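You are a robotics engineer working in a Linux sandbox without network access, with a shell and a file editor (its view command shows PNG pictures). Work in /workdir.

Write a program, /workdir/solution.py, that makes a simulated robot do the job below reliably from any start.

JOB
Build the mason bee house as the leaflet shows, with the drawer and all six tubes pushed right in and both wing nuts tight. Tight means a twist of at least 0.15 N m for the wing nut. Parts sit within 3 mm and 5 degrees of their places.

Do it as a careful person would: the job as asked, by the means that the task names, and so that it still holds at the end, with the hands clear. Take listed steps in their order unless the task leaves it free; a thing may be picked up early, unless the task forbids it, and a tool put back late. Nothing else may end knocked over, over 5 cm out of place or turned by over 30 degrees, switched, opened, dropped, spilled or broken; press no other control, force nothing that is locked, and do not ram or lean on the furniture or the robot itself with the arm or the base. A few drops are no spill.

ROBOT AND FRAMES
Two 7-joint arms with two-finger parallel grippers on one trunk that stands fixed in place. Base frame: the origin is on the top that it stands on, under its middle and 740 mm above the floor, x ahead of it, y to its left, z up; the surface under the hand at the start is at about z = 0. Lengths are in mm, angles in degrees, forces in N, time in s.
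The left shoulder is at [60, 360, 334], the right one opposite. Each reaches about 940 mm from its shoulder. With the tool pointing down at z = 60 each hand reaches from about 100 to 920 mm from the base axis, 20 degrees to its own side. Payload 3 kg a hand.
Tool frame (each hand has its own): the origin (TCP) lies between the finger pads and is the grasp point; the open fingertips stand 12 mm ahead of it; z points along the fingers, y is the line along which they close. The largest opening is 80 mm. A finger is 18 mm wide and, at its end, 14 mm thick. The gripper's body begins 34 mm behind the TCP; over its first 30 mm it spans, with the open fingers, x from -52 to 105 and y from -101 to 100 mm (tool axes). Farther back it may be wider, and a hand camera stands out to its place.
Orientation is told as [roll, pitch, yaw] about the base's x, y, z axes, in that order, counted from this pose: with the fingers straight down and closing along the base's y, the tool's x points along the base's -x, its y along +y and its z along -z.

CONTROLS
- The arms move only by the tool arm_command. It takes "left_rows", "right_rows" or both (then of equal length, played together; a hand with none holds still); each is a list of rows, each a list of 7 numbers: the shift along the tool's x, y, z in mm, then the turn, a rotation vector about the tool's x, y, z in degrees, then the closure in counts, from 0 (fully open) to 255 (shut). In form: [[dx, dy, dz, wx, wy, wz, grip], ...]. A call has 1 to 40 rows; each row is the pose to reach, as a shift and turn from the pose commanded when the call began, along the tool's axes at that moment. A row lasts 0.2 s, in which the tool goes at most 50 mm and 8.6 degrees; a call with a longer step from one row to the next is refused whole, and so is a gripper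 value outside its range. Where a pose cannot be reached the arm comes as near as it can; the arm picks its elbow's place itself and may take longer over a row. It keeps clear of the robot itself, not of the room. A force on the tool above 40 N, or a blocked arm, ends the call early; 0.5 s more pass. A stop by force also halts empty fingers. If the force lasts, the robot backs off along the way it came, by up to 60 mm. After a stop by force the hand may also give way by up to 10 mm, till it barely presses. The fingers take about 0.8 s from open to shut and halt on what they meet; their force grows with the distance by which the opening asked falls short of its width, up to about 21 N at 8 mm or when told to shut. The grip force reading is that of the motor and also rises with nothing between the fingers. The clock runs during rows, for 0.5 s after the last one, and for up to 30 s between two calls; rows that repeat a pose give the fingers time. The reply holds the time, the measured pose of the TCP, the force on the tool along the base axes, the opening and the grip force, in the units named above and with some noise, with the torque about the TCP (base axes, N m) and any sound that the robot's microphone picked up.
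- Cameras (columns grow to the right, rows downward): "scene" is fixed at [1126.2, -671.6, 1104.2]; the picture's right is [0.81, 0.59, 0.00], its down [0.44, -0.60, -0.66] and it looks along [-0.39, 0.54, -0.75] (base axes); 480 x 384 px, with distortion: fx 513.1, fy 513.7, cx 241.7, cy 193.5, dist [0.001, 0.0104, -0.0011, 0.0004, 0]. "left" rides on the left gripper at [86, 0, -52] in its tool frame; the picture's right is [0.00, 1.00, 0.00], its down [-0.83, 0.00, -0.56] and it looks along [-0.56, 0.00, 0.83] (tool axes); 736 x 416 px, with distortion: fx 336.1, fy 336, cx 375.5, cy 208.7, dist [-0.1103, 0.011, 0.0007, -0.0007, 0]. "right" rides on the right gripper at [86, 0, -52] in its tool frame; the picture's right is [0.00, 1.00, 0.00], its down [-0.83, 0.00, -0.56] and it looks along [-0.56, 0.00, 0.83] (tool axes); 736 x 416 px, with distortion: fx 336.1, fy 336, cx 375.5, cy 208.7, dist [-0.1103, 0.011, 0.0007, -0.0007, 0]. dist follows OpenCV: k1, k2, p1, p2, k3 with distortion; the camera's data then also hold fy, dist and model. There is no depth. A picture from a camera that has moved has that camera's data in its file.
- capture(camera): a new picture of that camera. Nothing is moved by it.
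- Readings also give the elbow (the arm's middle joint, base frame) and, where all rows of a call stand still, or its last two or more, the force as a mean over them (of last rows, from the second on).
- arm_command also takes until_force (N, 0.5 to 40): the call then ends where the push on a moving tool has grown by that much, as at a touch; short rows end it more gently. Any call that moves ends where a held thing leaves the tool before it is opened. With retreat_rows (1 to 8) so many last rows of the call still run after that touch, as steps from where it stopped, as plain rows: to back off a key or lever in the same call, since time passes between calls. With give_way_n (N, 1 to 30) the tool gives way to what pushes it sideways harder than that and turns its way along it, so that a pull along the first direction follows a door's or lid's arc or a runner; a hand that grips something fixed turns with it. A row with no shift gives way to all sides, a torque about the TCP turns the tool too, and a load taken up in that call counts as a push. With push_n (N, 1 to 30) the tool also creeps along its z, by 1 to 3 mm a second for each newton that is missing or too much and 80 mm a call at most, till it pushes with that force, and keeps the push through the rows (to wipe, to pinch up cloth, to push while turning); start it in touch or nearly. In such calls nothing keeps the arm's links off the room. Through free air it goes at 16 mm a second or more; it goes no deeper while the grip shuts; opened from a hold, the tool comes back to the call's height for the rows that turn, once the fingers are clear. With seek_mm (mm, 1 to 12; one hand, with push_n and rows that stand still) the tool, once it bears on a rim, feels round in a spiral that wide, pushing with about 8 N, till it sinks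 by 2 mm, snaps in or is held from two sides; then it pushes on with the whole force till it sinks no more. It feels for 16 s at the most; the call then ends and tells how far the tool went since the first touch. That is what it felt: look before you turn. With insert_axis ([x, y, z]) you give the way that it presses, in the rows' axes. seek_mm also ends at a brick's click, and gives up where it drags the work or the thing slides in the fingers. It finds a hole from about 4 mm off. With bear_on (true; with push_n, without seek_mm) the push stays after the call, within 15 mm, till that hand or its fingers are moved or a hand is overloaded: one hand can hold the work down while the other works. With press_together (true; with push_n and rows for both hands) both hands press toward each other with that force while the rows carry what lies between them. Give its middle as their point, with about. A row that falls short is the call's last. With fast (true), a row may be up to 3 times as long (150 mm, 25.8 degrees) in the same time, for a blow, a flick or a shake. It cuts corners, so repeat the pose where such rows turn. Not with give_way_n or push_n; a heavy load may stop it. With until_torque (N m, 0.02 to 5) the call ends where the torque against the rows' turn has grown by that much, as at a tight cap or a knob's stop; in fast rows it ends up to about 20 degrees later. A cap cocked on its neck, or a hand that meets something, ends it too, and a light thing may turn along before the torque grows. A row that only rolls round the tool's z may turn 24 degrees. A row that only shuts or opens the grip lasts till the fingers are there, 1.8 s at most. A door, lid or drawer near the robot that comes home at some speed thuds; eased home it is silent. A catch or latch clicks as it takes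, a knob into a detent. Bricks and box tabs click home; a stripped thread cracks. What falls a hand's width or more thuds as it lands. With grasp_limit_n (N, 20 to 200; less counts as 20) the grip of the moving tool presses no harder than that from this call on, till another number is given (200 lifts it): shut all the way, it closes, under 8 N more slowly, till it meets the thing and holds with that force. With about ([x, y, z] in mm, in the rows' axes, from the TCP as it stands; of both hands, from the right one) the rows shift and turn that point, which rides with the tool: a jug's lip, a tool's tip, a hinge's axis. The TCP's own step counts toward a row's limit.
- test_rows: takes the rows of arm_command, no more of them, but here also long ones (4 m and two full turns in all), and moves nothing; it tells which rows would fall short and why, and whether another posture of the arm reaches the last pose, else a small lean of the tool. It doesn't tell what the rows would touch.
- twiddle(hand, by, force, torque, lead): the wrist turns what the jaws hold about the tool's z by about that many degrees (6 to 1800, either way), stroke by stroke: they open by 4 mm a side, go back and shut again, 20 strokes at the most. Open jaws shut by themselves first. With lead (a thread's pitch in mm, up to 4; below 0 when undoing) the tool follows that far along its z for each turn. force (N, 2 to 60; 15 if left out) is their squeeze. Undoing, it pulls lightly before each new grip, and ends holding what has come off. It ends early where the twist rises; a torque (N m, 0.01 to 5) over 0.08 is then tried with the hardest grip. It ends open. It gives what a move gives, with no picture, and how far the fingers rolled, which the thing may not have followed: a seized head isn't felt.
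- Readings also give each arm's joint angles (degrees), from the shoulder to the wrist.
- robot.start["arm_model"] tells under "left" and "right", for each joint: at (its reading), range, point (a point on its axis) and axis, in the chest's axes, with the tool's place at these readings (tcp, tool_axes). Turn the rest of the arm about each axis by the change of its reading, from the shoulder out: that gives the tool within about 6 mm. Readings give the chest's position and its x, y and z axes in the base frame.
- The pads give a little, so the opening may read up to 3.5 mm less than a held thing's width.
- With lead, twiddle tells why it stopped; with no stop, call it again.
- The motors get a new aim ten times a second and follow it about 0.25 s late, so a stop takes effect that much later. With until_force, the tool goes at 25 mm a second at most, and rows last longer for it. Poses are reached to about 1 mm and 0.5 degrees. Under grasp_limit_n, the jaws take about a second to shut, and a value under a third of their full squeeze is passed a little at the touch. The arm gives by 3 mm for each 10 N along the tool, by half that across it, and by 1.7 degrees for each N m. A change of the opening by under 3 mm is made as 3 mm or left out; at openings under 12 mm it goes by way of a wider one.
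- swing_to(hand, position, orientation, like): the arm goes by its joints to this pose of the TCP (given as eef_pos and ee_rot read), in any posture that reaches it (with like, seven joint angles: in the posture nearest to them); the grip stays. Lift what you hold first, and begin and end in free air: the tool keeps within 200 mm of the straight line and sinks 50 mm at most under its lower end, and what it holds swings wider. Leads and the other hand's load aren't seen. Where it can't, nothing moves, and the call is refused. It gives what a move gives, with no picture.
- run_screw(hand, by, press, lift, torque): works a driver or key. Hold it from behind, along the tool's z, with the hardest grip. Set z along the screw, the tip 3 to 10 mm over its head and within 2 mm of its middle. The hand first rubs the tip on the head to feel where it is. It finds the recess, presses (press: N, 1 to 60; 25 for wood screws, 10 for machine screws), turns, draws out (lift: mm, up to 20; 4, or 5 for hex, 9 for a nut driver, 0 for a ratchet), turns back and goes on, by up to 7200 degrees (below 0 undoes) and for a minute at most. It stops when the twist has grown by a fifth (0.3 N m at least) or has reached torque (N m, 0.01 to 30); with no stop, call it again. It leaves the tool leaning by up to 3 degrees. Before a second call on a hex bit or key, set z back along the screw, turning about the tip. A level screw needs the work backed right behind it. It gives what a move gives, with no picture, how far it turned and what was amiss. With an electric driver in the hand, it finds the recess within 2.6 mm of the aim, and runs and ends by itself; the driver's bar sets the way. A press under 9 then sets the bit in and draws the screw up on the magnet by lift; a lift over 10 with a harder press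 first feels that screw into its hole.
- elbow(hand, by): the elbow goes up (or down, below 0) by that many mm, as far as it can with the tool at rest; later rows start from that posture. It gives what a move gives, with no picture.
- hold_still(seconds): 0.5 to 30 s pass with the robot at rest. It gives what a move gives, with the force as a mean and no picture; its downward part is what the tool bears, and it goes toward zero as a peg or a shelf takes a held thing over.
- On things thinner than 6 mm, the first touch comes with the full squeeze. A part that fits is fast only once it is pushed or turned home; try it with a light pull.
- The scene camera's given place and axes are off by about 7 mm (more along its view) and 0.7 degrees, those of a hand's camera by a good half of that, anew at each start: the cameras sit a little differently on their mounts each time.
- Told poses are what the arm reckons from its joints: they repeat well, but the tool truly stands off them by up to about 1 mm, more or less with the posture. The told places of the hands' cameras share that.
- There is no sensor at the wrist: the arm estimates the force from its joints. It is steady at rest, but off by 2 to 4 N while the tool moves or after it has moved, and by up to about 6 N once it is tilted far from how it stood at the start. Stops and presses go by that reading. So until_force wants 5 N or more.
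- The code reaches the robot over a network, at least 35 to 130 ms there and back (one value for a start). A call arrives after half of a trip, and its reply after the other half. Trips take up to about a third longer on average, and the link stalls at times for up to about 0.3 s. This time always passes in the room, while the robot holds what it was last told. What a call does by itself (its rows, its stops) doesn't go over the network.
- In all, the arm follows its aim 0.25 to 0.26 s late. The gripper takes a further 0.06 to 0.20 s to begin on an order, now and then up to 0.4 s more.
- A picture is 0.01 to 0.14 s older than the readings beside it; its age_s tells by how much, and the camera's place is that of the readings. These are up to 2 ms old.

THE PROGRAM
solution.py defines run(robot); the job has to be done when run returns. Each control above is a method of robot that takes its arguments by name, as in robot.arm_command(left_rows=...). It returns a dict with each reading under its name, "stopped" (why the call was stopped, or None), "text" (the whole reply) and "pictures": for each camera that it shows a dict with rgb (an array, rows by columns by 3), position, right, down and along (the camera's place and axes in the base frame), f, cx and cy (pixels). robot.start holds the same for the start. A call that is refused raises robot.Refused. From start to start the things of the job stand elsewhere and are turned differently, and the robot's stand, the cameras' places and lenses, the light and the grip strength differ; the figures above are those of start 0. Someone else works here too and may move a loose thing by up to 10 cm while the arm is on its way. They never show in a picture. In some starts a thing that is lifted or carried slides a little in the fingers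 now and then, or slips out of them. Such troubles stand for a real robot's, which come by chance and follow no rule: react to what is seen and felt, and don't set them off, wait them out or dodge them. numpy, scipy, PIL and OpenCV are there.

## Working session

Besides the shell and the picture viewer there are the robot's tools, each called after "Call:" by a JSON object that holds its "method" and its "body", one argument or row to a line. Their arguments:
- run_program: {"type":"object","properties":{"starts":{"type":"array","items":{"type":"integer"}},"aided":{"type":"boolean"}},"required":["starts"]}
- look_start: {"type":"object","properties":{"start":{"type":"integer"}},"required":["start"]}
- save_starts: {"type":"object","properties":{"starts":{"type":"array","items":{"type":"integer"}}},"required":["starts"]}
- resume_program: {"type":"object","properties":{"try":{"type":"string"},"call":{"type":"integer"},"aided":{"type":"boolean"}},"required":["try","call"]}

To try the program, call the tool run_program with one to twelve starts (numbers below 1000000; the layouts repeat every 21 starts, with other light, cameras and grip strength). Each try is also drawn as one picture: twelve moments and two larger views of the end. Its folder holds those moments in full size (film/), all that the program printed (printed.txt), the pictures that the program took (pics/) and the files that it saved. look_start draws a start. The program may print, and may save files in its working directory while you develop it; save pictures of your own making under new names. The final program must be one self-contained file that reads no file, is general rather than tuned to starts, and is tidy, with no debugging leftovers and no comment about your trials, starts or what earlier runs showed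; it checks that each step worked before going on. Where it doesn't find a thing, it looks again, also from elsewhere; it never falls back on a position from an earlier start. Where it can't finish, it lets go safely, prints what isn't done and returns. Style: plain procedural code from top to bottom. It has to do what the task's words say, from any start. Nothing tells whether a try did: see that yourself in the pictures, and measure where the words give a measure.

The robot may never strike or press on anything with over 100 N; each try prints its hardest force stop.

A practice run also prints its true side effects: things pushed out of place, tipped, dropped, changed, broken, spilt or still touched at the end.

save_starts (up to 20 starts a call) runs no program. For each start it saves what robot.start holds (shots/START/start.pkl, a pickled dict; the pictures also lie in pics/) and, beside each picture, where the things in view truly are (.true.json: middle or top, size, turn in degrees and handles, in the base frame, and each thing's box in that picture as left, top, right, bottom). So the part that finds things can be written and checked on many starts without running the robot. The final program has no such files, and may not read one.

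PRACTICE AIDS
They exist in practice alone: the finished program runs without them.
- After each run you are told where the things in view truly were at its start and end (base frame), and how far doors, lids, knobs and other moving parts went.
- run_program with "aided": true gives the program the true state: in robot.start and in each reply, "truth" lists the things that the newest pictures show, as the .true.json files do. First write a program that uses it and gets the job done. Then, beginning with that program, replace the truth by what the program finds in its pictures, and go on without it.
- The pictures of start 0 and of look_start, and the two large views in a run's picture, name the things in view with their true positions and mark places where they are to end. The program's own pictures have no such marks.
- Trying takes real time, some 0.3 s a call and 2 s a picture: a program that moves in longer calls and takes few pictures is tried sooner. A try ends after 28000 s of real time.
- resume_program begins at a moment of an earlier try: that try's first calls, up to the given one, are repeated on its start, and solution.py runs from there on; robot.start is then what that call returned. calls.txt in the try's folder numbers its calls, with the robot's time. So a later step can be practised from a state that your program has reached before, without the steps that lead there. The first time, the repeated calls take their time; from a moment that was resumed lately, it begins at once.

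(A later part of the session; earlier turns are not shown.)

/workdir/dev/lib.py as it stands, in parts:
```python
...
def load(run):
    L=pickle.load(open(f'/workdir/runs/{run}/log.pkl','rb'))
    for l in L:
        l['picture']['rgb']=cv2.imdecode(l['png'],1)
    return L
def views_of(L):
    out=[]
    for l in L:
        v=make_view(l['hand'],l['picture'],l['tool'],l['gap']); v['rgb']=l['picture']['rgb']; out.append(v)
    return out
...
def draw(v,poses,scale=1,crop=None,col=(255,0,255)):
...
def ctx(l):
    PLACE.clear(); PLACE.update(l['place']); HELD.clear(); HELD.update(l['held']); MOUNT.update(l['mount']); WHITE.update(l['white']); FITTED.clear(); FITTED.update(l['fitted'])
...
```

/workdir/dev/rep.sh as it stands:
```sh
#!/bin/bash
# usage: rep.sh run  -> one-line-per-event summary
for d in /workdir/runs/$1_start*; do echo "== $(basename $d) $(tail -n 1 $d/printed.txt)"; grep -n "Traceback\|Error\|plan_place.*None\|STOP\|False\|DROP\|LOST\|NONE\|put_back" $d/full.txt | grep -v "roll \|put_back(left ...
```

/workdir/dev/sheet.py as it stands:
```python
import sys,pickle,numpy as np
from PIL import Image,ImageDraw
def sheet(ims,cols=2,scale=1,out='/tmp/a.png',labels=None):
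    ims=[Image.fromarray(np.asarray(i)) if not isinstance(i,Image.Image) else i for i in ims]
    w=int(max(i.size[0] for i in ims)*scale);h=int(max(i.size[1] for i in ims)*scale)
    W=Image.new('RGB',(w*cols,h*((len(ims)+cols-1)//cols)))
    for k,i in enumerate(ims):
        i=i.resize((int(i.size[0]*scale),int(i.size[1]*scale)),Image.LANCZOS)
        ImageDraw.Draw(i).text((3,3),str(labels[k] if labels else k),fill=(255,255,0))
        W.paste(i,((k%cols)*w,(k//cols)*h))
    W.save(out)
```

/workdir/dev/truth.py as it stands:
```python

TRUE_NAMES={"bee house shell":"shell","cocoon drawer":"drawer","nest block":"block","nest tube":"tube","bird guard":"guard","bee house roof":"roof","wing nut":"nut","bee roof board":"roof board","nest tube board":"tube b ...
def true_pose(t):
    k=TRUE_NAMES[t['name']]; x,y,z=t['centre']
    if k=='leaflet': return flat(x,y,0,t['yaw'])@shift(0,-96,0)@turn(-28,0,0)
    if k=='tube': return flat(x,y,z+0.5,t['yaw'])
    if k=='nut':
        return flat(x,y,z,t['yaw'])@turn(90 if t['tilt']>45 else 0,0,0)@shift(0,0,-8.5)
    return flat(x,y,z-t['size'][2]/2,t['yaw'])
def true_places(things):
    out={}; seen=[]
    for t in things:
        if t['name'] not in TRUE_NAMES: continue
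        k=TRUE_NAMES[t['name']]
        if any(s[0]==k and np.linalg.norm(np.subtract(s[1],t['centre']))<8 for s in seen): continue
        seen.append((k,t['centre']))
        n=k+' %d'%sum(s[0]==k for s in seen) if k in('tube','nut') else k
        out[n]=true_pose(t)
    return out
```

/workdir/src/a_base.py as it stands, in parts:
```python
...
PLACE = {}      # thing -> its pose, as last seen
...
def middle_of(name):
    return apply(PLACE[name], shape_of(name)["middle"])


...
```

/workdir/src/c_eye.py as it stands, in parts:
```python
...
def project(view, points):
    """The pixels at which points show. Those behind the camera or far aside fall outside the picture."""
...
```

```bash
cd /workdir && dev/rep.sh 040 130 22
```

```text
== 040_start108 Not done: nut 1, nut 2 cpu 100
130:  v76 nut 2 LOST(0.0,0.0,0.0|0.0 0.0 0.0) 0.38
131:take(right,nut 2) -> False c527
132:move(nut 2,right) -> False c527
137:  STOP c550 right [356.8, -116.0, 12.6] F[-1.2, -2.3, -1.2]  the force on the tool passed its 
138:  v80 nut 2 LOST(0.0,0.0,0.0|0.0 0.0 0.0) 0.22
139:move(nut 2,right) -> False c557
154:  STOP c636 right [540.5, -134.4, 21.3] F[-1.1, -2.1, -1.5]  the force on the tool changed by 
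155:take(right,nut 1) -> False c639
156:stand_up(nut 1) -> False c639
157:  v93-94 nut 1 r25 NONE [ 536. -130.    8.]
158:  v98-99 nut 1 r14 NONE [ 546. -130.    8.]
159:  v100-101 nut 1 r14 NONE [611. -72.   8.]
160:  v102-103 nut 1 r14 NONE [704. -70.   0.]
161:  v116-117 nut 1 r14 NONE [ 545. -130.    8.]
162:  v118-119 nut 1 r14 NONE [705. -65.   0.]
163:  v120-121 nut 1 r14 NONE [610. -70.   0.]
164:find_again(nut 1) -> False c759
== 040_start109 built. cpu 100
93:enter(right,tube 5) -> False c394
134:  v78 nut 1 LOST(0.0,0.0,0.0|0.0 0.0 0.0) 0.28
135:move(nut 1,right) -> False c548
139:  v81 nut 2 LOST(0.0,0.0,0.0|0.0 0.0 0.0) 0.30
140:take(right,nut 2) -> False c559
141:move(nut 2,right) -> False c559
160:  STOP c652 right [435.2, -129.1, 21.5] F[-0.4, 1.1, 2.2]  the force on the tool changed by 
162:stand_up(nut 1) -> False c668
168:  STOP c695 left [608.7, 113.2, 161.7] F[-2.4, 0.3, 2.4]  the force on the tool changed by 
178:  STOP c732 right [469.5, 36.9, 164.4] F[-0.3, 1.0, 1.6]  the torque grew by the amount ask
197:  STOP c786 right [469.4, 35.9, 161.6] F[-0.2, 1.2, -0.5]  the torque grew by the amount ask
213:  STOP c841 left [464.0, 108.7, 161.5] F[1.0, -0.1, 1.4]  the force on the tool changed by 
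217:  STOP c857 right [605.0, 37.0, 167.2] F[-0.9, 0.1, 1.1]  the force on the tool changed by 
223:  STOP c873 right [605.0, 36.5, 164.6] F[-1.7, -3.1, 0.8]  the torque grew by the amount ask
231:  STOP c880 right [605.4, 36.2, 164.5] F[0.0, 0.0, 1.3]  the torque grew by the amount ask
247:  STOP c927 right [605.3, 36.4, 161.4] F[0.6, 0.4, 0.2]  the torque grew by the amount ask
== 040_start110 built. cpu 119
16:enter(left,drawer) -> False c105
23:enter(left,drawer) -> False c127
149:  STOP c605 right [431.2, -82.3, 20.7] F[-1.7, -0.4, 2.7]  the force on the tool changed by 
150:  v85 nut 2 LOST(0.0,0.0,0.0|0.0 0.0 0.0) 0.24
151:move(nut 2,right) -> False c613
168:  STOP c701 left [603.3, 116.3, 161.5] F[0.4, -1.1, 5.5]  the force on the tool changed by 
172:  STOP c717 right [465.5, 40.0, 170.3] F[-1.3, 0.6, 0.3]  the force on the tool changed by 
173:  STOP c718 right [462.2, 38.4, 166.9] F[1.7, 0.8, 1.9]  it sank and bears again, or is he
189:  STOP c784 right [462.4, 38.2, 161.9] F[-0.5, 1.6, 0.5]  the torque grew by the amount ask
204:  STOP c827 right [424.8, -104.0, 21.5] F[-0.7, 1.0, 0.7]  the force on the tool changed by 
206:stand_up(nut 2) -> False c843
212:travel(left) -> False c867
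213:travel(left) -> False c867
214:  STOP c871 left [452.8, 107.6, 160.1] F[1.7, 0.3, 0.3]  the force on the tool changed by 
218:  STOP c887 right [597.7, 39.2, 166.5] F[0.4, -0.5, 0.4]  the force on the tool changed by 
234:  STOP c953 right [598.4, 38.9, 160.8] F[-0.1, 0.4, 1.4]  the torque grew by the amount ask
== 040_start111 built. cpu 147
6:  STOP c59 right [507.2, -227.1, 30.3] F[0.1, 0.8, 0.8]  the held thing left the tool; the
7:  v11 nut 2 LOST(0.0,0.0,0.0|0.0 0.0 0.0) 0.08
8:move(nut 2,right) -> False c65
9:  v12-13 nut 2 r25 NONE [ 505. -248.    8.]
13:  v19 nut 2 LOST(0.0,0.0,0.0|0.0 0.0 0.0) 0.47
14:take(right,nut 2) -> False c95
15:move(nut 2,right) -> False c95
20:  v23 nut 2 LOST(0.0,0.0,0.0|0.0 0.0 0.0) 0.31
21:move(nut 2,right) -> False c126
36:backing left False
53:arrange(shell) -> False c254
164:  STOP c673 right [384.7, -249.0, 19.7] F[-1.1, 1.3, 1.3]  the force on the tool changed by 
165:  v99 nut 1 LOST(0.0,0.0,0.0|0.0 0.0 0.0) 0.24
166:move(nut 1,right) -> False c681
181:  STOP c756 right [418.5, -299.8, 21.1] F[-1.1, 0.8, 1.5]  the force on the tool changed by 
183:stand_up(nut 1) -> False c772
189:  STOP c799 left [566.5, -18.0, 161.6] F[-1.5, -3.0, -1.3]  the force on the tool changed by 
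193:  STOP c815 right [425.9, -93.1, 167.6] F[0.3, -0.2, 0.5]  the force on the tool changed by 
194:  STOP c816 right [425.6, -93.2, 165.3] F[-0.4, 0.6, 0.0]  it sank and bears again, or is he
199:  STOP c827 right [425.8, -93.4, 164.8] F[-2.0, 2.5, 1.6]  the torque grew by the amount ask
214:  STOP c869 right [426.1, -92.8, 161.1] F[-0.8, 1.4, 1.2]  the torque grew by the amount ask
226:  STOP c896 right [426.1, -93.6, 161.5] F[0.5, 1.7, 0.4]  the torque grew by the amount ask
== 040_start112 Not done: nut 2 cpu 257
1:find(block) -> False c23
2:find(block) -> False c25
8:  STOP c94 right [514.9, -152.0, 14.6] F[-0.5, -0.1, -1.4]  the force on the tool changed by 
9:  v23 nut 1 LOST(0.0,0.0,0.0|0.0 0.0 0.0) 0.18
10:move(nut 1,right) -> False c102
38:arrange(shell) -> False c219
161:  STOP c700 left [345.5, -202.4, 12.1] F[0.6, -1.9, 2.2]  the force on the tool changed by 
162:  v103 nut 2 LOST(0.0,0.0,0.0|0.0 0.0 0.0) 0.25
163:move(nut 2,left) -> False c708
178:  STOP c788 right [520.6, -231.8, 21.8] F[-0.7, -0.7, 2.1]  the force on the tool changed by 
180:  STOP c802 right [423.8, -146.0, 160.5] F[-1.7, 0.8, -0.4]  the force on the tool changed by 
181:stand_up(nut 1) -> False c804
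187:  STOP c831 left [520.2, 31.7, 161.2] F[1.6, -0.7, 3.4]  the force on the tool changed by 
191:  STOP c847 right [406.2, -77.9, 169.9] F[-2.8, -0.4, -0.9]  the force on the tool changed by 
192:  STOP c848 right [404.6, -77.7, 166.8] F[-0.5, 0.3, -1.3]  it sank and bears again, or is he
208:  STOP c914 right [404.8, -78.5, 162.3] F[0.2, -1.1, -4.0]  the torque grew by the amount ask
228:  STOP c964 right [419.6, -242.6, 20.4] F[-0.9, 0.3, -3.2]  the force on the tool changed by 
230:  STOP c978 right [422.5, -144.5, 162.4] F[-3.5, -0.8, -3.0]  the force on the tool changed by 
231:stand_up(nut 2) -> False c980
236:stand_up(nut 2) -> False c1013
241:stand_up(nut 2) -> False c1045
246:stand_up(nut 2) -> False c1077
== 040_start113 Not done: nut 2 cpu 117
126:  v74 nut 2 LOST(0.0,0.0,0.0|0.0 0.0 0.0) 0.34
127:take(right,nut 2) -> False c506
128:move(nut 2,right) -> False c506
132:  v77 nut 2 LOST(0.0,0.0,0.0|0.0 0.0 0.0) 0.45
133:take(right,nut 2) -> False c518
134:move(nut 2,right) -> False c518
138:  v80 nut 2 LOST(0.0,0.0,0.0|0.0 0.0 0.0) 0.39
139:take(right,nut 2) -> False c530
140:move(nut 2,right) -> False c530
143:arrange(nut 2) -> False c537
156:  STOP c605 right [346.8, -184.3, 13.7] F[0.0, -0.7, 0.4]  the force on the tool changed by 
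158:  STOP c619 right [450.8, -145.8, 161.5] F[-0.7, -0.1, 3.2]  the force on the tool changed by 
159:stand_up(nut 1) -> False c621
165:  STOP c649 left [547.8, 31.7, 161.5] F[0.2, -0.3, -0.4]  the force on the tool changed by 
169:  STOP c665 right [431.9, -77.0, 166.2] F[1.1, 1.4, -1.1]  the force on the tool changed by 
175:  STOP c681 right [431.8, -76.8, 166.3] F[0.4, 0.1, -0.6]  the torque grew by the amount ask
184:  STOP c693 right [432.0, -76.8, 165.6] F[0.2, -0.6, -0.8]  the torque grew by the amount ask
198:  STOP c726 right [432.5, -77.3, 162.2] F[0.3, -1.2, 0.2]  the torque grew by the amount ask
206:  STOP c733 right [431.9, -77.6, 161.9] F[0.4, 0.1, -0.4]  the torque grew by the amount ask
216:  STOP c758 right [431.8, -76.5, 161.7] F[0.9, 0.4, -0.8]  the torque grew by the amount ask
229:plan_place nut 2 (483.0,-169.4,10.5|90.3 -8.0 -36.7) -> None 1s
230:arrange(nut 2) -> False c784
== 040_start121 Not done: nut 2 cpu 119
5:  v10 nut 2 LOST(0.0,0.0,0.0|0.0 0.0 0.0) 0.01
6:take(right,nut 2) -> False c41
7:move(nut 2,right) -> False c41
8:  v11-12 nut 2 r25 NONE [ 549. -145.    0.]
9:  v16-17 nut 2 r14 NONE [ 499. -125.    0.]
10:  v18-19 nut 2 r14 NONE [ 509. -147.    0.]
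11:  v20-21 nut 2 r14 NONE [ 444. -275.    8.]
12:  v34-35 nut 2 r14 NONE [ 495. -125.    0.]
13:  v36-37 nut 2 r14 NONE [ 748. -450.    0.]
14:  v38-39 nut 2 r14 NONE [ 758. -500.    0.]
15:find_again(nut 2) -> False c145
16:arrange(nut 2) -> False c145
54:enter(right,tube 1) -> False c299
61:enter(right,tube 1) -> False c321
153:  v110 nut 1 LOST(0.0,0.0,0.0|0.0 0.0 0.0) 0.39
154:take(right,nut 1) -> False c648
155:move(nut 1,right) -> False c648
159:  v113 nut 1 LOST(0.0,0.0,0.0|0.0 0.0 0.0) 0.35
160:take(right,nut 1) -> False c662
161:move(nut 1,right) -> False c662
166:  STOP c684 right [403.9, -200.6, 20.5] F[0.0, 1.1, -0.7]  the force on the tool changed by 
167:  v117 nut 1 LOST(0.0,0.0,0.0|0.0 0.0 0.0) 0.21
== 040_start123 Not done: block, tube 1, tube 2, tube 3, tube 4, tube 5, tube 6, guard, roof, nut 1, nut 2 cpu 118
28:  v23 shell LOST(0.0,0.0,0.0|0.0 0.0 0.0) 0.00
29:line_up(right,block) -> False c157
30:bring(right,block) -> False c157
34:  v26 shell LOST(0.0,0.0,0.0|0.0 0.0 0.0) 0.00
35:line_up(right,block) -> False c169
36:bring(right,block) -> False c169
37:put_back right block c169
38:  STOP c173 right [135.7, -202.9, 95.7] F[0.4, -2.1, -1.5]  the force on the tool changed by 
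39:fell_in(right,block) -> False c175
40:find(block) -> False c177
45:  v41 shell LOST(0.0,0.0,0.0|0.0 0.0 0.0) 0.00
46:line_up(right,block) -> False c240
47:bring(right,block) -> False c240
51:  v44 shell LOST(0.0,0.0,0.0|0.0 0.0 0.0) 0.00
52:line_up(right,block) -> False c252
53:bring(right,block) -> False c252
54:put_back right block c252
55:fell_in(right,block) -> False c258
56:find(block) -> False c260
61:  v59 shell LOST(0.0,0.0,0.0|0.0 0.0 0.0) 0.00
62:line_up(right,block) -> False c322
63:bring(right,block) -> False c322
```

View /workdir/runs/040_start109/film.png

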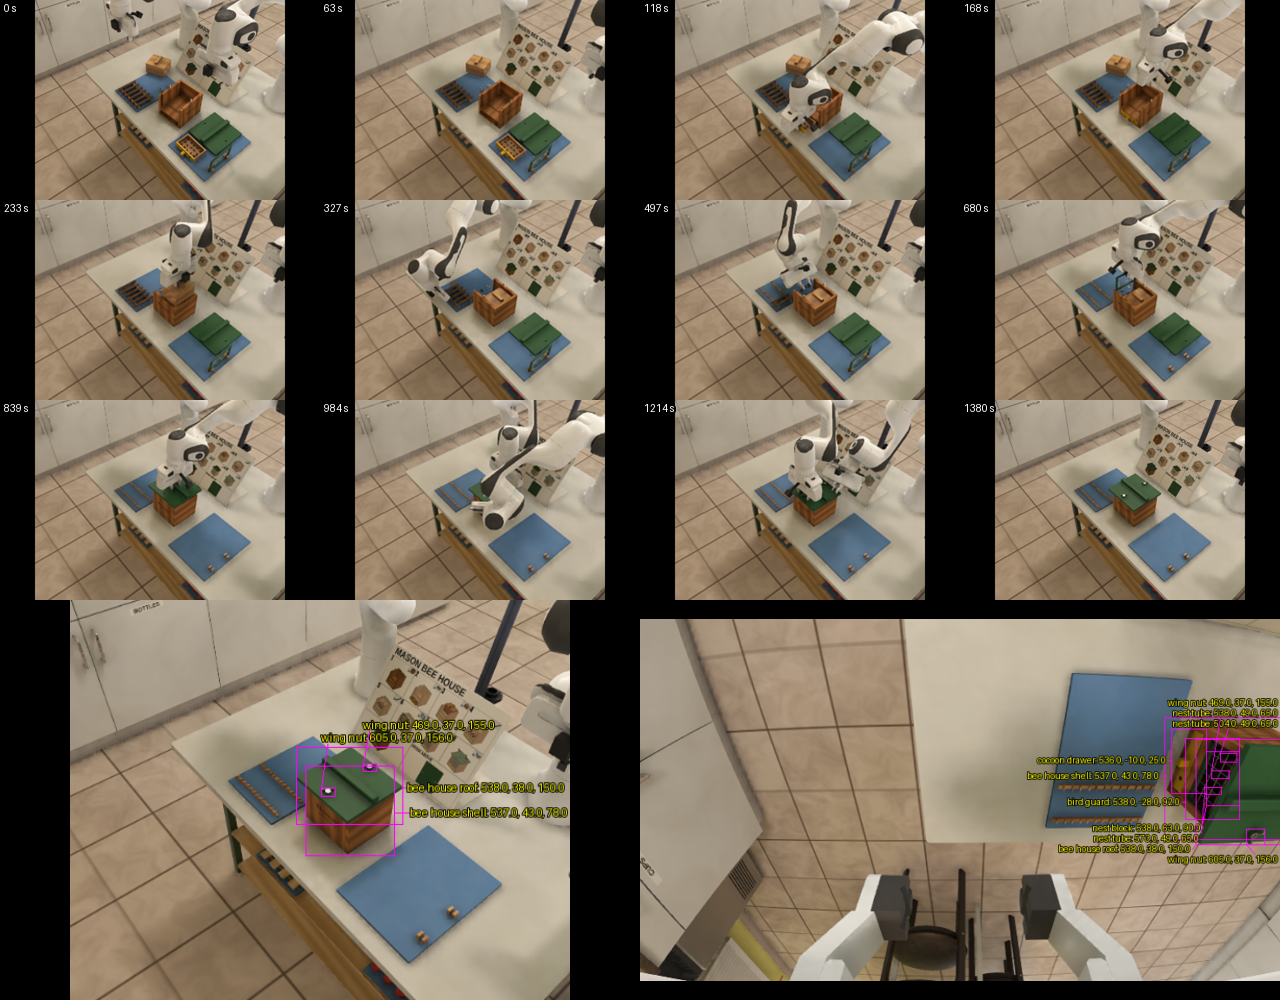

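```bash
cd /workdir && for s in 108 112 113; do echo "=== $s"; grep -n "nut\|steady\|MARK" runs/040_start$s/full.txt | grep -v "MARK tube\|roll" | cut -c1-150 | head -n 60; done
```

```text
=== 108
1:  v6-7 nut 1 r14 (514.8,-102.3,14.6|90.0 -3.6 143.3) 0.50 0.61
2:  v8-9 nut 2 r14 (357.0,-123.3,6.6|91.2 7.6 -174.4) 0.42 0.62
3:MARK survey call=40 t=92.0
16:MARK drawer call=92 t=166.7
32:MARK block call=158 t=262.6
124:MARK guard call=499 t=716.4
125:plan_place nut 1 (514.8,-102.3,14.6|90.0 -3.6 143.3) -> (528.6,-124.3,14.6|90.0 -3.6 53.3) right lift 7 4s
126:  v74 nut 1 (-0.7,0.0,-0.2|-0.0 -3.7 0.0) 0.53
127:  v75 nut 1 (2.1,-0.0,1.4|0.0 -14.7 0.0) 0.45
128:move(nut 1,right) -> True c520
129:plan_place nut 2 (357.0,-123.3,6.6|91.2 7.6 -174.4) -> (409.6,-124.2,14.6|91.2 7.6 -84.4) right lift 16 2s
130:  v76 nut 2 LOST(0.0,0.0,0.0|0.0 0.0 0.0) 0.38
131:take(right,nut 2) -> False c527
132:move(nut 2,right) -> False c527
133:  v77-78 nut 2 r25 (356.8,-123.2,6.4|91.6 2.2 -174.7) 0.44 0.63
134:find_again(nut 2) -> True c536
135:plan_place nut 2 (356.8,-123.2,6.4|91.6 2.2 -174.7) -> (409.6,-124.2,14.4|91.6 2.2 -84.7) right lift 16 2s
136:  v79 nut 2 (-1.1,-0.0,-0.5|-0.0 -1.3 -0.0) 0.50
138:  v80 nut 2 LOST(0.0,0.0,0.0|0.0 0.0 0.0) 0.22
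139:move(nut 2,right) -> False c557
140:  v81-82 nut 2 r25 (407.6,-121.7,13.4|91.0 1.9 -69.4) 0.42 0.58
141:find_again(nut 2) -> True c565
150:MARK roof call=612 t=896.9
151:  v90-91 nut 1 r25 (531.4,-123.0,14.2|90.0 -15.3 34.4) 0.60 0.68
152:find_again(nut 1) -> True c622
153:  v92 nut 1 (-0.2,-0.1,-0.1|0.0 1.5 0.1) 0.79
155:take(right,nut 1) -> False c639
156:stand_up(nut 1) -> False c639
157:  v93-94 nut 1 r25 NONE [ 536. -130.    8.]
158:  v98-99 nut 1 r14 NONE [ 546. -130.    8.]
159:  v100-101 nut 1 r14 NONE [611. -72.   8.]
160:  v102-103 nut 1 r14 NONE [704. -70.   0.]
161:  v116-117 nut 1 r14 NONE [ 545. -130.    8.]
162:  v118-119 nut 1 r14 NONE [705. -65.   0.]
163:  v120-121 nut 1 r14 NONE [610. -70.   0.]
164:find_again(nut 1) -> False c759
=== 112
3:  v18-19 nut 1 r14 (508.5,-152.2,7.2|90.4 3.8 122.7) 0.32 0.70
4:  v20-21 nut 2 r14 (345.9,-210.5,7.1|90.8 -7.2 -170.0) 0.42 0.67
5:MARK survey call=82 t=144.0
6:plan_place nut 1 (508.5,-152.2,7.2|90.4 3.8 122.7) -> (515.7,-223.2,15.2|90.4 3.8 122.6) right lift 16 2s
7:  v22 nut 1 (-0.1,0.0,-0.2|0.0 -1.6 0.2) 0.66
9:  v23 nut 1 LOST(0.0,0.0,0.0|0.0 0.0 0.0) 0.18
10:move(nut 1,right) -> False c102
11:  v24-25 nut 1 r25 (514.7,-221.4,14.9|90.6 -4.6 95.5) 0.49 0.62
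12:find_again(nut 1) -> True c109
25:MARK drawer call=161 t=261.1
50:MARK block call=263 t=400.4
154:MARK guard call=665 t=915.7
155:plan_place nut 1 (514.7,-221.4,14.9|90.6 -4.6 95.5) -> (515.7,-223.2,14.9|90.6 -4.6 35.3) right lift 7 2s
156:  v100 nut 1 (0.4,0.1,0.3|0.0 -2.2 0.1) 0.56
157:  v101 nut 1 (-0.9,-0.0,0.5|0.0 -0.6 0.0) 0.56
158:move(nut 1,right) -> True c685
159:plan_place nut 2 (345.9,-210.5,7.1|90.8 -7.2 -170.0) -> (430.7,-257.0,15.1|90.8 -7.2 -140.1) left lift 16 5s
160:  v102 nut 2 (-0.8,-0.0,0.2|-0.0 0.1 -0.0) 0.55
162:  v103 nut 2 LOST(0.0,0.0,0.0|0.0 0.0 0.0) 0.25
163:move(nut 2,left) -> False c708
164:  v104-105 nut 2 r25 (427.0,-253.6,14.6|89.0 -12.7 -145.2) 0.52 0.62
165:find_again(nut 2) -> True c717
174:MARK roof call=764 t=1060.3
175:  v113-114 nut 1 r25 (511.6,-220.8,14.5|89.2 -14.3 34.5) 0.60 0.61
176:find_again(nut 1) -> True c774
177:  v115 nut 1 (-0.6,-0.1,-0.3|-0.0 4.6 0.1) 0.66
181:stand_up(nut 1) -> False c804
182:  v117-118 nut 1 r25 (424.8,-144.1,146.8|0.0 0.0 82.7) 0.61 0.81
183:find_again(nut 1) -> True c811
184:  v119 nut 1 (-0.0,-0.2,-0.0|0.0 -0.0 0.5) 0.87
185:  v120 held nut 1 (-0.0,-0.1,-0.1|-0.0 -0.0 0.7) 0.76
188:steady left True c832
189:  v121 held nut 1 (0.0,-0.1,0.1|-0.0 -0.0 -0.4) 0.71
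195:  v122-123 nut 1 r3 (404.8,-77.9,152.7|-0.1 0.0 12.2) 0.51 0.68
196:seen_on(right,nut 1) -> True c856
220:  v124-125 nut 1 r3 (403.6,-78.2,147.2|-0.0 -0.1 130.4) 0.57 0.65
221:seen_on(right,nut 1) -> True c931
222:turn_down(right,nut 1) -> True c931
224:MARK nut 1 call=939 t=1358.1
225:  v127-128 nut 2 r25 (427.1,-253.6,15.0|90.0 -14.6 -146.1) 0.51 0.58
226:find_again(nut 2) -> True c950
227:  v129 nut 2 (0.2,-0.1,0.7|-0.0 2.1 0.0) 0.62
231:stand_up(nut 2) -> False c980
232:  v131-132 nut 2 r25 (425.3,-139.6,146.9|0.1 0.0 -10.7) 0.63 0.84
233:find_again(nut 2) -> True c988
234:  v133 nut 2 (-0.0,-0.0,-0.0|0.0 0.0 -0.6) 0.91
236:stand_up(nut 2) -> False c1013
237:  v135-136 nut 2 r25 (427.3,-139.4,147.0|0.1 0.0 15.0) 0.62 0.73
238:find_again(nut 2) -> True c1020
239:  v137 nut 2 (0.0,0.4,-0.0|0.0 0.0 0.1) 0.75
241:stand_up(nut 2) -> False c1045
242:  v139-140 nut 2 r25 (426.8,-140.1,147.4|0.1 -0.0 14.3) 0.61 0.71
243:find_again(nut 2) -> True c1052
244:  v141 nut 2 (0.5,0.2,-0.0|0.0 0.0 1.1) 0.78
246:stand_up(nut 2) -> False c1077
247:  v143-144 nut 2 r25 (427.0,-139.3,147.1|0.0 0.0 14.3) 0.54 0.72
248:find_again(nut 2) -> True c1084
249:  v145 nut 2 (0.2,0.2,0.0|0.0 0.0 -0.0) 0.75
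251:stand_up(nut 2) -> False c1109
252:  v147-148 nut 2 r25 (426.6,-139.8,147.3|0.0 -0.0 15.3) 0.61 0.75
=== 113
1:  v6-7 nut 1 r14 (355.9,-172.9,7.3|90.6 3.0 -39.6) 0.34 0.64
2:  v8-9 nut 2 r14 (484.2,-174.0,15.0|90.7 -5.7 -45.8) 0.49 0.67
3:MARK survey call=43 t=89.3
16:MARK drawer call=95 t=168.4
32:MARK block call=160 t=263.2
124:MARK guard call=501 t=716.5
125:plan_place nut 2 (484.2,-174.0,15.0|90.7 -5.7 -45.8) -> (458.6,-206.5,15.0|90.7 -5.7 -45.9) right lift 7 3s
126:  v74 nut 2 LOST(0.0,0.0,0.0|0.0 0.0 0.0) 0.34
127:take(right,nut 2) -> False c506
128:move(nut 2,right) -> False c506
129:  v75-76 nut 2 r25 (481.9,-172.6,15.2|89.8 -8.0 -43.0) 0.42 0.59
130:find_again(nut 2) -> True c513
131:plan_place nut 2 (481.9,-172.6,15.2|89.8 -8.0 -43.0) -> (475.6,-206.5,15.2|89.8 -8.0 -43.1) right lift 7 3s
132:  v77 nut 2 LOST(0.0,0.0,0.0|0.0 0.0 0.0) 0.45
133:take(right,nut 2) -> False c518
134:move(nut 2,right) -> False c518
135:  v78-79 nut 2 r25 (483.8,-173.2,13.4|91.0 -9.0 -43.8) 0.38 0.60
136:find_again(nut 2) -> True c525
137:plan_place nut 2 (483.8,-173.2,13.4|91.0 -9.0 -43.8) -> (475.6,-206.5,13.4|91.0 -9.0 -43.9) right lift 16 3s
138:  v80 nut 2 LOST(0.0,0.0,0.0|0.0 0.0 0.0) 0.39
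139:take(right,nut 2) -> False c530
140:move(nut 2,right) -> False c530
141:  v81-82 nut 2 r25 (482.6,-173.0,15.1|90.3 -9.4 -44.8) 0.39 0.55
142:find_again(nut 2) -> True c537
143:arrange(nut 2) -> False c537
152:MARK roof call=585 t=849.8
153:  v90-91 nut 1 r25 (355.6,-172.8,7.2|90.8 3.8 -37.6) 0.45 0.71
154:find_again(nut 1) -> True c593
155:  v92 nut 1 (0.0,-0.2,0.0|-0.0 0.3 0.0) 0.75
159:stand_up(nut 1) -> False c621
160:  v94-95 nut 1 r25 (453.7,-139.1,146.9|-0.2 0.0 153.6) 0.63 0.83
161:find_again(nut 1) -> True c629
162:  v96 nut 1 (-0.2,0.4,-0.0|0.0 0.0 -0.7) 0.84
163:  v97 held nut 1 (-0.0,-0.4,0.2|0.0 0.0 -0.3) 0.56
166:steady left True c650
167:  v98 held nut 1 (-0.1,0.1,-0.0|0.0 0.0 1.9) 0.56
172:  v99-100 nut 1 r3 (432.3,-77.1,152.6|-0.0 0.1 37.0) 0.52 0.72
173:seen_on(right,nut 1) -> True c673
222:  v101-102 nut 1 r3 (431.1,-75.8,147.1|0.0 0.0 -3.5) 0.49 0.70
223:seen_on(right,nut 1) -> True c769
224:turn_down(right,nut 1) -> True c769
226:MARK nut 1 call=777 t=1168.1
227:  v104-105 nut 2 r25 (483.0,-169.4,10.5|90.3 -8.0 -36.7) 0.34 0.63
228:find_again(nut 2) -> True c784
229:plan_place nut 2 (483.0,-169.4,10.5|90.3 -8.0 -36.7) -> None 1s
230:arrange(nut 2) -> False c784
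231:  v106-107 nut 2 r25 (483.0,-169.2,11.0|89.7 -11.6 -36.9) 0.30 0.60
232:find_again(nut 2) -> True c791
233:plan_place nut 2 (483.0,-169.2,11.0|89.7 -11.6 -36.9) -> None 1s
234:arrange(nut 2) -> False c791
235:  v108-109 nut 2 r25 (483.1,-169.1,11.0|90.5 -9.7 -37.4) 0.32 0.55
236:find_again(nut 2) -> True c798
237:plan_place nut 2 (483.1,-169.1,11.0|90.5 -9.7 -37.4) -> None 1s
238:arrange(nut 2) -> False c798
239:  v110-111 nut 2 r25 (483.4,-169.9,11.5|89.7 -11.9 -40.0) 0.33 0.57
240:find_again(nut 2) -> True c805
241:plan_place nut 2 (483.4,-169.9,11.5|89.7 -11.9 -40.0) -> None 1s
242:arrange(nut 2) -> False c805
243:  v112-113 nut 2 r25 (483.5,-168.7,10.5|90.5 -11.0 -37.5) 0.30 0.60
244:find_again(nut 2) -> True c812
```

```bash
cd /workdir && cat dev/lib.py
```

```text
import sys,pickle,glob,json,time
sys.path.insert(0,'/workdir/dev')
from sheet import sheet
for f in sorted(glob.glob('/workdir/src/[a-z]_*.py')): exec(compile(open(f).read(),f,'exec'))
def load(run):
    L=pickle.load(open(f'/workdir/runs/{run}/log.pkl','rb'))
    for l in L:
        l['picture']['rgb']=cv2.imdecode(l['png'],1)
    return L
def views_of(L):
    out=[]
    for l in L:
        v=make_view(l['hand'],l['picture'],l['tool'],l['gap']); v['rgb']=l['picture']['rgb']; out.append(v)
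    return out
for h in HANDS: MOUNT[h]=np.eye(4)
def show(p): return f"({p[0,3]:.1f},{p[1,3]:.1f},{p[2,3]:.1f}|{' '.join(f'{a:.1f}' for a in Rotation.from_matrix(p[:3,:3]).as_euler('xyz',degrees=True))})"
exec(open('/workdir/dev/truth.py').read())
def truth(start):
    th=[]
    for f in glob.glob(f'/workdir/shots/{start%21}/pics/*.true.json'): th+=json.load(open(f))['things']
    return true_places(th)
def draw(v,poses,scale=1,crop=None,col=(255,0,255)):
    im=cv2.resize(v['rgb'],None,fx=scale,fy=scale,interpolation=cv2.INTER_CUBIC) if scale!=1 else v['rgb'].copy()
    for n,p in poses.items():
        pts,_=shown_edges(v,n,p)
        for x,y in (project(v,pts)+0.5)*scale-0.5:
            cv2.circle(im,(int(round(x)),int(round(y))),0 if scale<2 else 1,col,-1)
    if crop is not None:
        x,y,w,h=[int(c*scale) for c in crop]; x=max(0,min(x,im.shape[1]-w)); y=max(0,min(y,im.shape[0]-h)); im=im[y:y+h,x:x+w]
    return im
def setup(start):
    st=pickle.load(open(f'/workdir/shots/{start}/start.pkl','rb'))
    ROBOT['now']=dict(st); PLACE.clear(); FITTED.clear(); HELD.clear()
    for h,s in zip(HANDS,(1,-1)):
        ROBOT[h]=read_arm(st,h); ROBOT[h]['parked']=ROBOT['now'][h+'_joint angles']=solve(h,PARKED[h])
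    PLACE.update(truth(start))
    PLACE.setdefault('leaflet',flat(280,0,0,90)@RECLINED)
    if 'tube board' not in PLACE:
        c=np.mean([middle_of(n) for n in TUBES],0); PLACE['tube board']=flat(*c[:2],0,yaw_of(PLACE['tube 1']))@shift(0,88,0)
    PLACE['rack']=PLACE['tube board']
def ctx(l):
    PLACE.clear(); PLACE.update(l['place']); HELD.clear(); HELD.update(l['held']); MOUNT.update(l['mount']); WHITE.update(l['white']); FITTED.clear(); FITTED.update(l['fitted'])
def overlay(L,i,names=None,**k):
    l=L[i]; ctx(l); v=views_of([l])[0]; P={n:p for n,p in PLACE.items() if n not in BOARDS+('leaflet','rack') and (names is None or n in names)}
    if l['hand'] in HELD: n,g=HELD[l['hand']]; P[n]=l['tool']@g
    return draw(v,P,**k)
def state(run,i):
    """log + arms of a run, with the state at view i"""
    L=load(run); st=pickle.loads(list(pickle.load(open(f'/workdir/runs/{run}/states.pkl','rb')).values())[0])
    setup(0); ROBOT.update(st[-2]); ctx(L[i]); h=L[i]['hand']
    for k in HANDS: ROBOT['now'][k+'_joint angles']=ROBOT[k]['parked']
    ROBOT['now'][h+'_joint angles']=solve(h,L[i]['tool'],spare=0); ROBOT['now'][h+'_finger_gap']=L[i]['gap']
    return L
```

```bash
cd /workdir && cat > dev/o_nutv.py <<'E'
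import sys; sys.path.insert(0,'/workdir/dev')
from lib import *
ims=[]
for a in sys.argv[1:]:
    run,i,n=a.split(':'); i=int(i); n='nut '+n
    L=load('040_start'+run if len(run)==3 else run); l=L[i]; ctx(l); v=views_of([l])[0]
    if n not in PLACE:
        for k in range(i,-1,-1):
            if n in L[k]['place']: PLACE[n]=L[k]['place'][n]; break
    c=project(v,middle_of(n)); crop=(c[0]-60,c[1]-55,120,110)
    im=np.hstack([draw(v,{},2,crop),draw(v,{n:PLACE[n]},2,crop)]); cv2.putText(im,a,(3,14),0,0.5,(255,255,0),1); ims.append(im)
while len(ims)%3: ims.append(ims[0]*0)
cv2.imwrite('/tmp/a.png',np.vstack([np.hstack(ims[k:k+3]) for k in range(0,len(ims),3)])[...,::-1])
E
python dev/o_nutv.py 108:76:2 108:80:2 113:74:2 113:77:2 112:23:1 112:103:2 121:10:2 121:110:1 111:11:2 108:92:1 108:93:1 108:94:1
```

```text
(no output)
```

View /tmp/a.png

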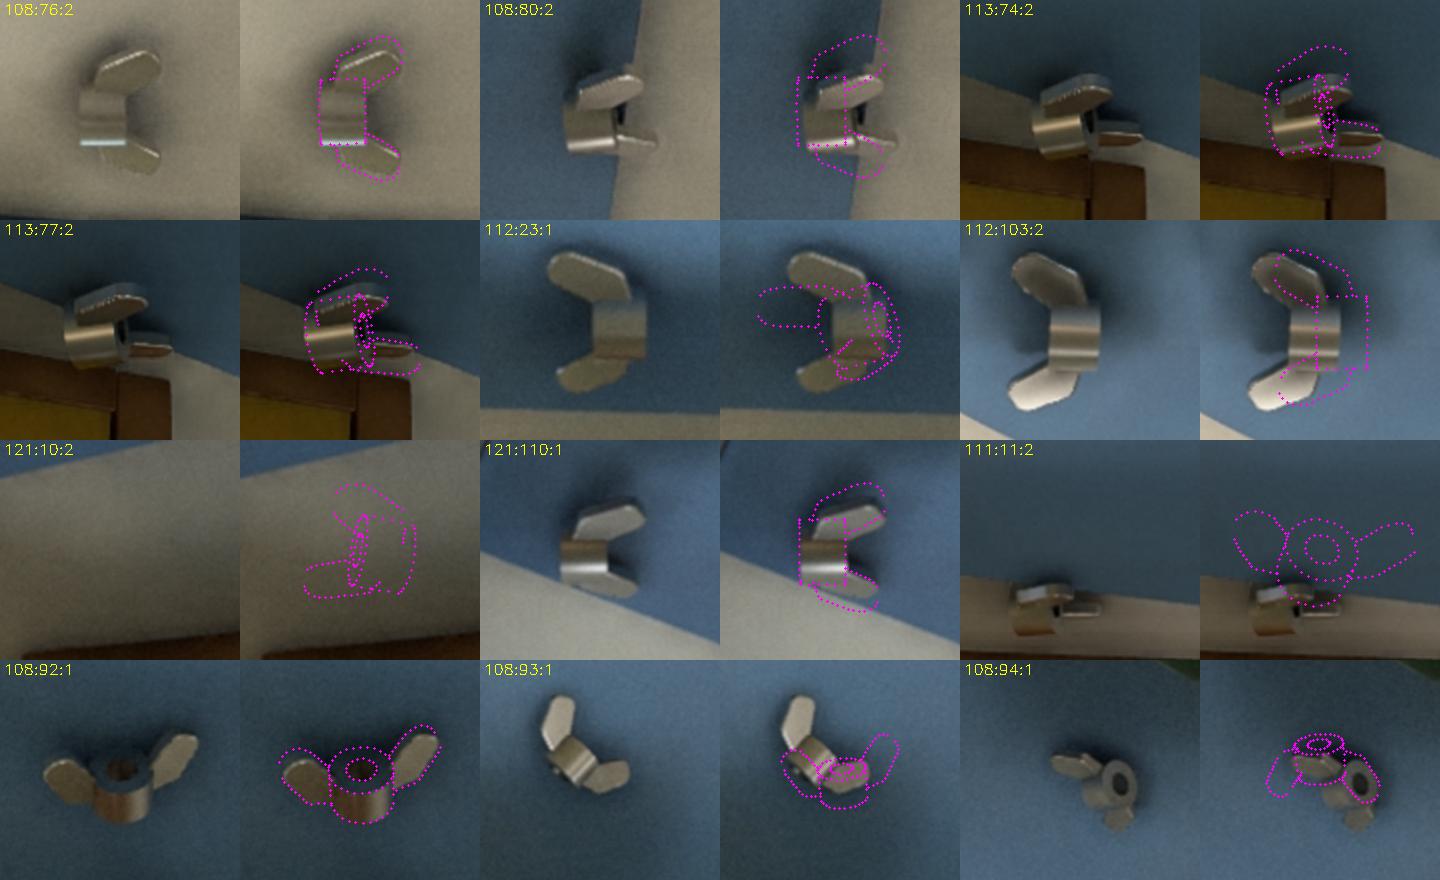

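```bash
cd /workdir && grep -n "^c63[0-9] \|^c640" runs/040_start108/moves.txt | sed 's/ q\[[^]]*\]//' | cut -c1-260; echo; grep -n "^c5[45][0-9] " runs/040_start108/moves.txt | sed 's/ q\[[^]]*\]//' | cut -c1-330; echo;  grep -n "^c5[0-9] \|^c6[0-5] " runs/040_start111/moves.txt | sed 's/ q\[[^]]*\]//' | cut -c1-300
```

```text
345:c631 arm_c r True [539.5, -134.5, 50.7] [0.0, -9.6, 125.9] F[-1.5, -0.8, -0.9] g42.0  []
346:c633 arm_c r True [539.5, -134.5, 50.7] [0.0, -9.6, 125.9] F[-1.4, -0.8, -0.9] g42.0  []
347:c635 arm_c r True [539.5, -135.4, 25.3] [0.0, -9.6, 125.8] F[-2.1, -0.9, 0.4] g42.0  []
348:c636 arm_c r False [540.5, -134.4, 21.3] [-0.2, -9.7, 125.9] F[-1.1, -2.1, -1.5] g41.9  ["stopped in row 8 (right hand): the force on the tool changed by as much as was asked; the commanded pose now lies on the row's line, as far along as the tool got"]
349:c637 arm_c r True [540.8, -134.9, 25.2] [-0.3, -9.7, 125.9] F[-2.1, -3.0, 6.5] g11.6  []
350:c638 arm_c r True [540.8, -135.0, 25.3] [-0.2, -9.7, 125.9] F[-1.0, -0.9, -2.2] g42.5  []
351:c639 arm_c r True [538.4, -134.7, 73.3] [-0.2, -9.7, 125.8] F[-0.7, 0.7, -3.1] g42.5  []
352:c640 arm_c r True [538.3, -134.4, 73.3] [-0.2, -9.7, 125.4] F[-0.6, 0.2, -2.4] g80.0  []

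295:c542 arm_c r True [357.1, -115.9, 41.4] [0.2, 0.2, 3.8] F[-1.7, -0.7, -0.4] g41.8  []
296:c544 arm_c r True [357.5, -116.5, 41.0] [-0.1, -0.2, 4.2] F[-1.2, -1.0, -1.1] g41.8  []
297:c546 arm_c r True [357.4, -116.4, 41.2] [0.1, 0.1, 3.9] F[-1.7, -1.2, -3.0] g41.8  []
298:c548 arm_c r True [357.8, -115.6, 15.6] [0.1, 0.1, 3.9] F[-2.3, -0.2, 0.5] g41.8  []
299:c549 arm_c r True [357.4, -115.5, 12.2] [0.0, 0.0, 3.9] F[-2.4, -0.1, 6.4] g41.8  []
300:c550 arm_c r False [356.8, -116.0, 12.6] [-0.1, 0.1, 3.9] F[-1.2, -2.3, -1.2] g35.1  ['stopped in row 1 (right hand): the force on the tool passed its limit at 40 N (the readings are from after the stop); the commanded pose is now the measured one']
301:c551 arm_c r True [357.3, -115.1, 31.4] [-0.1, 0.1, 3.9] F[-1.2, -1.2, -2.7] g13.4  []
302:c552 arm_c r True [402.1, -126.8, 39.6] [-0.2, 0.1, 95.2] F[-2.7, -0.8, -1.6] g13.3  []
303:c553 arm_c r True [401.7, -126.6, 20.4] [-0.3, 0.1, 95.1] F[-1.7, -1.5, -0.2] g13.3  []
304:c554 arm_c r True [401.6, -126.6, 20.3] [-0.3, 0.1, 95.1] F[-1.5, -1.5, 0.0] g42.4  []
305:c555 arm_c r True [402.0, -126.3, 65.2] [-0.3, 0.1, 95.1] F[-1.0, -2.2, -2.2] g42.4  []
306:c558 arm_c r True [402.0, -126.3, 64.9] [-0.3, 0.1, 95.1] F[-1.0, -2.2, -2.2] g80.0  []
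307:c559 arm_c r True [401.8, -126.6, 130.6] [-0.3, 0.1, 95.1] F[-0.8, -1.7, -3.3] g80.0  []

28:c50 arm_c r True [508.1, -226.7, 52.4] [0.3, -22.0, 75.0] F[0.4, 2.7, 0.2] g42.0  []
29:c52 arm_c r True [507.9, -228.0, 51.2] [-0.5, -22.1, 75.3] F[-0.6, 1.3, 1.2] g42.0  []
30:c54 arm_c r True [507.1, -227.3, 52.1] [0.5, -21.7, 74.8] F[-0.2, 1.7, 1.0] g42.0  []
31:c56 arm_c r True [508.3, -227.0, 25.4] [0.1, -21.8, 74.8] F[-0.3, 1.7, 0.7] g42.0  []
32:c57 arm_c r True [507.5, -227.0, 22.1] [0.0, -21.8, 74.8] F[0.2, 0.8, 6.1] g41.6  []
33:c58 arm_c r True [506.6, -227.3, 22.0] [-0.2, -22.2, 74.9] F[-2.3, 1.1, 6.0] g28.3  []
34:c59 arm_c r False [507.2, -227.1, 30.3] [-0.2, -22.2, 74.9] F[0.1, 0.8, 0.8] g0.0  ['stopped in row 3 (right hand): the held thing left the tool; the commanded pose is now the measured one']
35:c60 arm_c r True [504.9, -252.1, 31.9] [-0.1, -22.1, 103.6] F[1.1, 1.4, -0.9] g0.0  []
36:c61 arm_c r True [505.2, -251.6, 22.5] [-0.1, -22.1, 103.5] F[1.1, 0.9, 0.1] g0.0  []
37:c62 arm_c r True [505.2, -251.6, 22.5] [-0.1, -22.0, 103.5] F[1.2, 0.9, 0.1] g42.3  []
38:c63 arm_c r True [504.4, -251.9, 66.9] [-0.1, -22.0, 103.5] F[1.6, 0.8, -1.5] g42.3  []
```

```bash
cd /workdir && grep -n "nut\|steady\|MARK\|shell" runs/040_start121/full.txt | grep -v "MARK tube\|roll\| v[0-9]* shell" | cut -c1-150 | head -n 70; echo; grep -n "nut\|steady\|MARK\|shell" runs/040_start111/full.txt | grep -v "MARK tube\|roll\| v[0-9]* shell" | cut -c1-150 | head -n 34
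```

```text
1:  v6-7 nut 1 r14 (402.7,-193.1,14.5|90.6 -5.4 26.9) 0.55 0.68
2:  v8-9 nut 2 r14 (541.8,-140.3,6.4|91.0 4.3 57.9) 0.43 0.73
3:MARK survey call=37 t=77.8
4:plan_place nut 2 (541.8,-140.3,6.4|91.0 4.3 57.9) -> (492.6,-189.8,14.4|91.0 4.3 57.7) right lift 16 2s
5:  v10 nut 2 LOST(0.0,0.0,0.0|0.0 0.0 0.0) 0.01
6:take(right,nut 2) -> False c41
7:move(nut 2,right) -> False c41
8:  v11-12 nut 2 r25 NONE [ 549. -145.    0.]
9:  v16-17 nut 2 r14 NONE [ 499. -125.    0.]
10:  v18-19 nut 2 r14 NONE [ 509. -147.    0.]
11:  v20-21 nut 2 r14 NONE [ 444. -275.    8.]
12:  v34-35 nut 2 r14 NONE [ 495. -125.    0.]
13:  v36-37 nut 2 r14 NONE [ 748. -450.    0.]
14:  v38-39 nut 2 r14 NONE [ 758. -500.    0.]
15:find_again(nut 2) -> False c145
16:arrange(nut 2) -> False c145
29:MARK drawer call=197 t=320.7
30:plan_place shell (511.0,-21.2,-0.5|0.2 0.1 83.8) -> (496.5,-57.4,0.0|0.0 0.0 14.8) right lift 7 3s
33:move(shell,right) -> True c217
45:MARK block call=261 t=409.4
151:MARK guard call=642 t=899.9
152:plan_place nut 1 (402.7,-193.1,14.5|90.6 -5.4 26.9) -> (407.6,-206.6,14.5|90.6 -5.4 26.8) right lift 7 2s
153:  v110 nut 1 LOST(0.0,0.0,0.0|0.0 0.0 0.0) 0.39
154:take(right,nut 1) -> False c648
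155:move(nut 1,right) -> False c648
156:  v111-112 nut 1 r25 (402.9,-193.3,14.5|90.5 -5.9 26.9) 0.57 0.70
157:find_again(nut 1) -> True c657
158:plan_place nut 1 (402.9,-193.3,14.5|90.5 -5.9 26.9) -> (407.6,-206.6,14.5|90.5 -5.9 26.7) right lift 7 2s
159:  v113 nut 1 LOST(0.0,0.0,0.0|0.0 0.0 0.0) 0.35
160:take(right,nut 1) -> False c662
161:move(nut 1,right) -> False c662
162:  v114-115 nut 1 r25 (402.9,-193.2,14.6|90.6 -6.0 26.6) 0.57 0.70
163:find_again(nut 1) -> True c671
164:plan_place nut 1 (402.9,-193.2,14.6|90.6 -6.0 26.6) -> (407.6,-206.6,14.6|90.6 -6.0 26.4) right lift 7 2s
165:  v116 nut 1 (-2.7,-0.0,0.6|-0.0 3.7 0.1) 0.54
167:  v117 nut 1 LOST(0.0,0.0,0.0|0.0 0.0 0.0) 0.21
168:move(nut 1,right) -> False c692
169:  v118-119 nut 1 r25 (414.2,-205.7,14.7|89.5 -9.8 0.5) 0.54 0.64
170:find_again(nut 1) -> True c700
171:  v132-133 nut 2 r14 NONE [ 748. -450.    0.]
172:  v134-135 nut 2 r14 NONE [750. 358.   0.]
173:find_again(nut 2) -> False c760
182:MARK roof call=807 t=1172.6
183:  v143-144 nut 1 r25 (414.1,-205.7,14.4|89.1 -10.5 1.3) 0.53 0.64
184:find_again(nut 1) -> True c816
185:  v145 nut 1 (-0.6,-0.1,-0.3|0.0 2.5 0.0) 0.54
188:stand_up(nut 1) -> False c844
189:  v147-148 nut 1 r25 (456.4,-132.9,146.6|0.1 0.0 -6.8) 0.57 0.80
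190:find_again(nut 1) -> True c851
191:  v149 nut 1 (-0.3,-0.4,-0.1|-0.0 0.0 0.1) 0.78
192:  v150 held nut 1 (-0.1,-0.2,-0.1|-0.0 0.0 -0.6) 0.71
195:steady left True c872
196:  v151 held nut 1 (-0.1,-0.0,-0.0|-0.0 0.0 0.0) 0.67
202:  v152-153 nut 1 r3 (434.7,-71.1,152.1|-0.0 -0.0 31.2) 0.48 0.67
203:seen_on(right,nut 1) -> True c896
221:  v154-155 nut 1 r3 (434.0,-71.1,146.6|0.0 0.0 147.3) 0.54 0.71
222:seen_on(right,nut 1) -> True c965
223:turn_down(right,nut 1) -> True c965
225:MARK nut 1 call=973 t=1457.2
226:  v169-170 nut 2 r14 NONE [ 748. -450.    0.]
227:  v171-172 nut 2 r14 NONE [ 780. -448.    0.]
228:find_again(nut 2) -> False c1032

1:  v6-7 nut 1 r14 (378.5,-254.9,5.0|87.0 10.5 140.0) 0.44 0.68
2:  v8-9 nut 2 r14 (512.7,-217.2,14.4|90.6 -4.5 -30.9) 0.48 0.74
3:MARK survey call=43 t=85.7
4:plan_place nut 2 (512.7,-217.2,14.4|90.6 -4.5 -30.9) -> (505.1,-240.0,14.4|90.6 -4.5 -1.1) right lift 7 2s
5:  v10 nut 2 (-0.7,-0.2,0.1|-0.1 0.9 -0.0) 0.73
7:  v11 nut 2 LOST(0.0,0.0,0.0|0.0 0.0 0.0) 0.08
8:move(nut 2,right) -> False c65
9:  v12-13 nut 2 r25 NONE [ 505. -248.    8.]
10:  v17-18 nut 2 r14 (512.3,-209.8,6.0|89.6 -7.7 -67.5) 0.31 0.62
11:find_again(nut 2) -> True c91
12:plan_place nut 2 (512.3,-209.8,6.0|89.6 -7.7 -67.5) -> (488.1,-239.9,14.0|89.6 -7.7 -37.7) right lift 16 2s
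13:  v19 nut 2 LOST(0.0,0.0,0.0|0.0 0.0 0.0) 0.47
14:take(right,nut 2) -> False c95
15:move(nut 2,right) -> False c95
16:  v20-21 nut 2 r25 (512.3,-209.8,5.6|89.7 -7.6 -67.4) 0.35 0.64
17:find_again(nut 2) -> True c106
18:plan_place nut 2 (512.3,-209.8,5.6|89.7 -7.6 -67.4) -> (488.1,-239.9,13.6|89.7 -7.6 -37.7) right lift 16 2s
19:  v22 nut 2 (-0.1,-0.0,0.3|0.0 -1.0 0.0) 0.50
20:  v23 nut 2 LOST(0.0,0.0,0.0|0.0 0.0 0.0) 0.31
21:move(nut 2,right) -> False c126
22:  v24-25 nut 2 r25 (486.4,-243.0,15.2|91.3 -9.7 -30.6) 0.48 0.65
23:find_again(nut 2) -> True c135
40:MARK drawer call=197 t=304.9
41:plan_place shell (492.8,-100.0,-0.6|0.1 0.2 97.9) -> (492.3,-90.4,0.0|0.0 0.0 -0.3) right lift 7 7s
44:move(shell,right) -> True c216
45:plan_place shell (492.7,-89.8,-0.7|-0.0 0.1 -0.3) -> (492.3,-90.4,0.0|0.0 0.0 -0.3) right lift 7 7s
48:move(shell,right) -> True c235
49:plan_place shell (492.3,-91.1,0.0|-0.1 -0.1 -0.6) -> (492.3,-90.4,0.0|0.0 0.0 -0.3) right lift 7 7s
52:move(shell,right) -> True c254
53:arrange(shell) -> False c254
65:MARK block call=298 t=452.2
161:MARK guard call=660 t=912.4
162:plan_place nut 1 (378.5,-254.9,5.0|87.0 10.5 140.0) -> (402.8,-307.6,13.0|87.0 10.5 139.8) right lift 16 3s
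163:  v98 nut 1 (-0.7,0.0,1.3|0.0 -2.3 -0.0) 0.47
```

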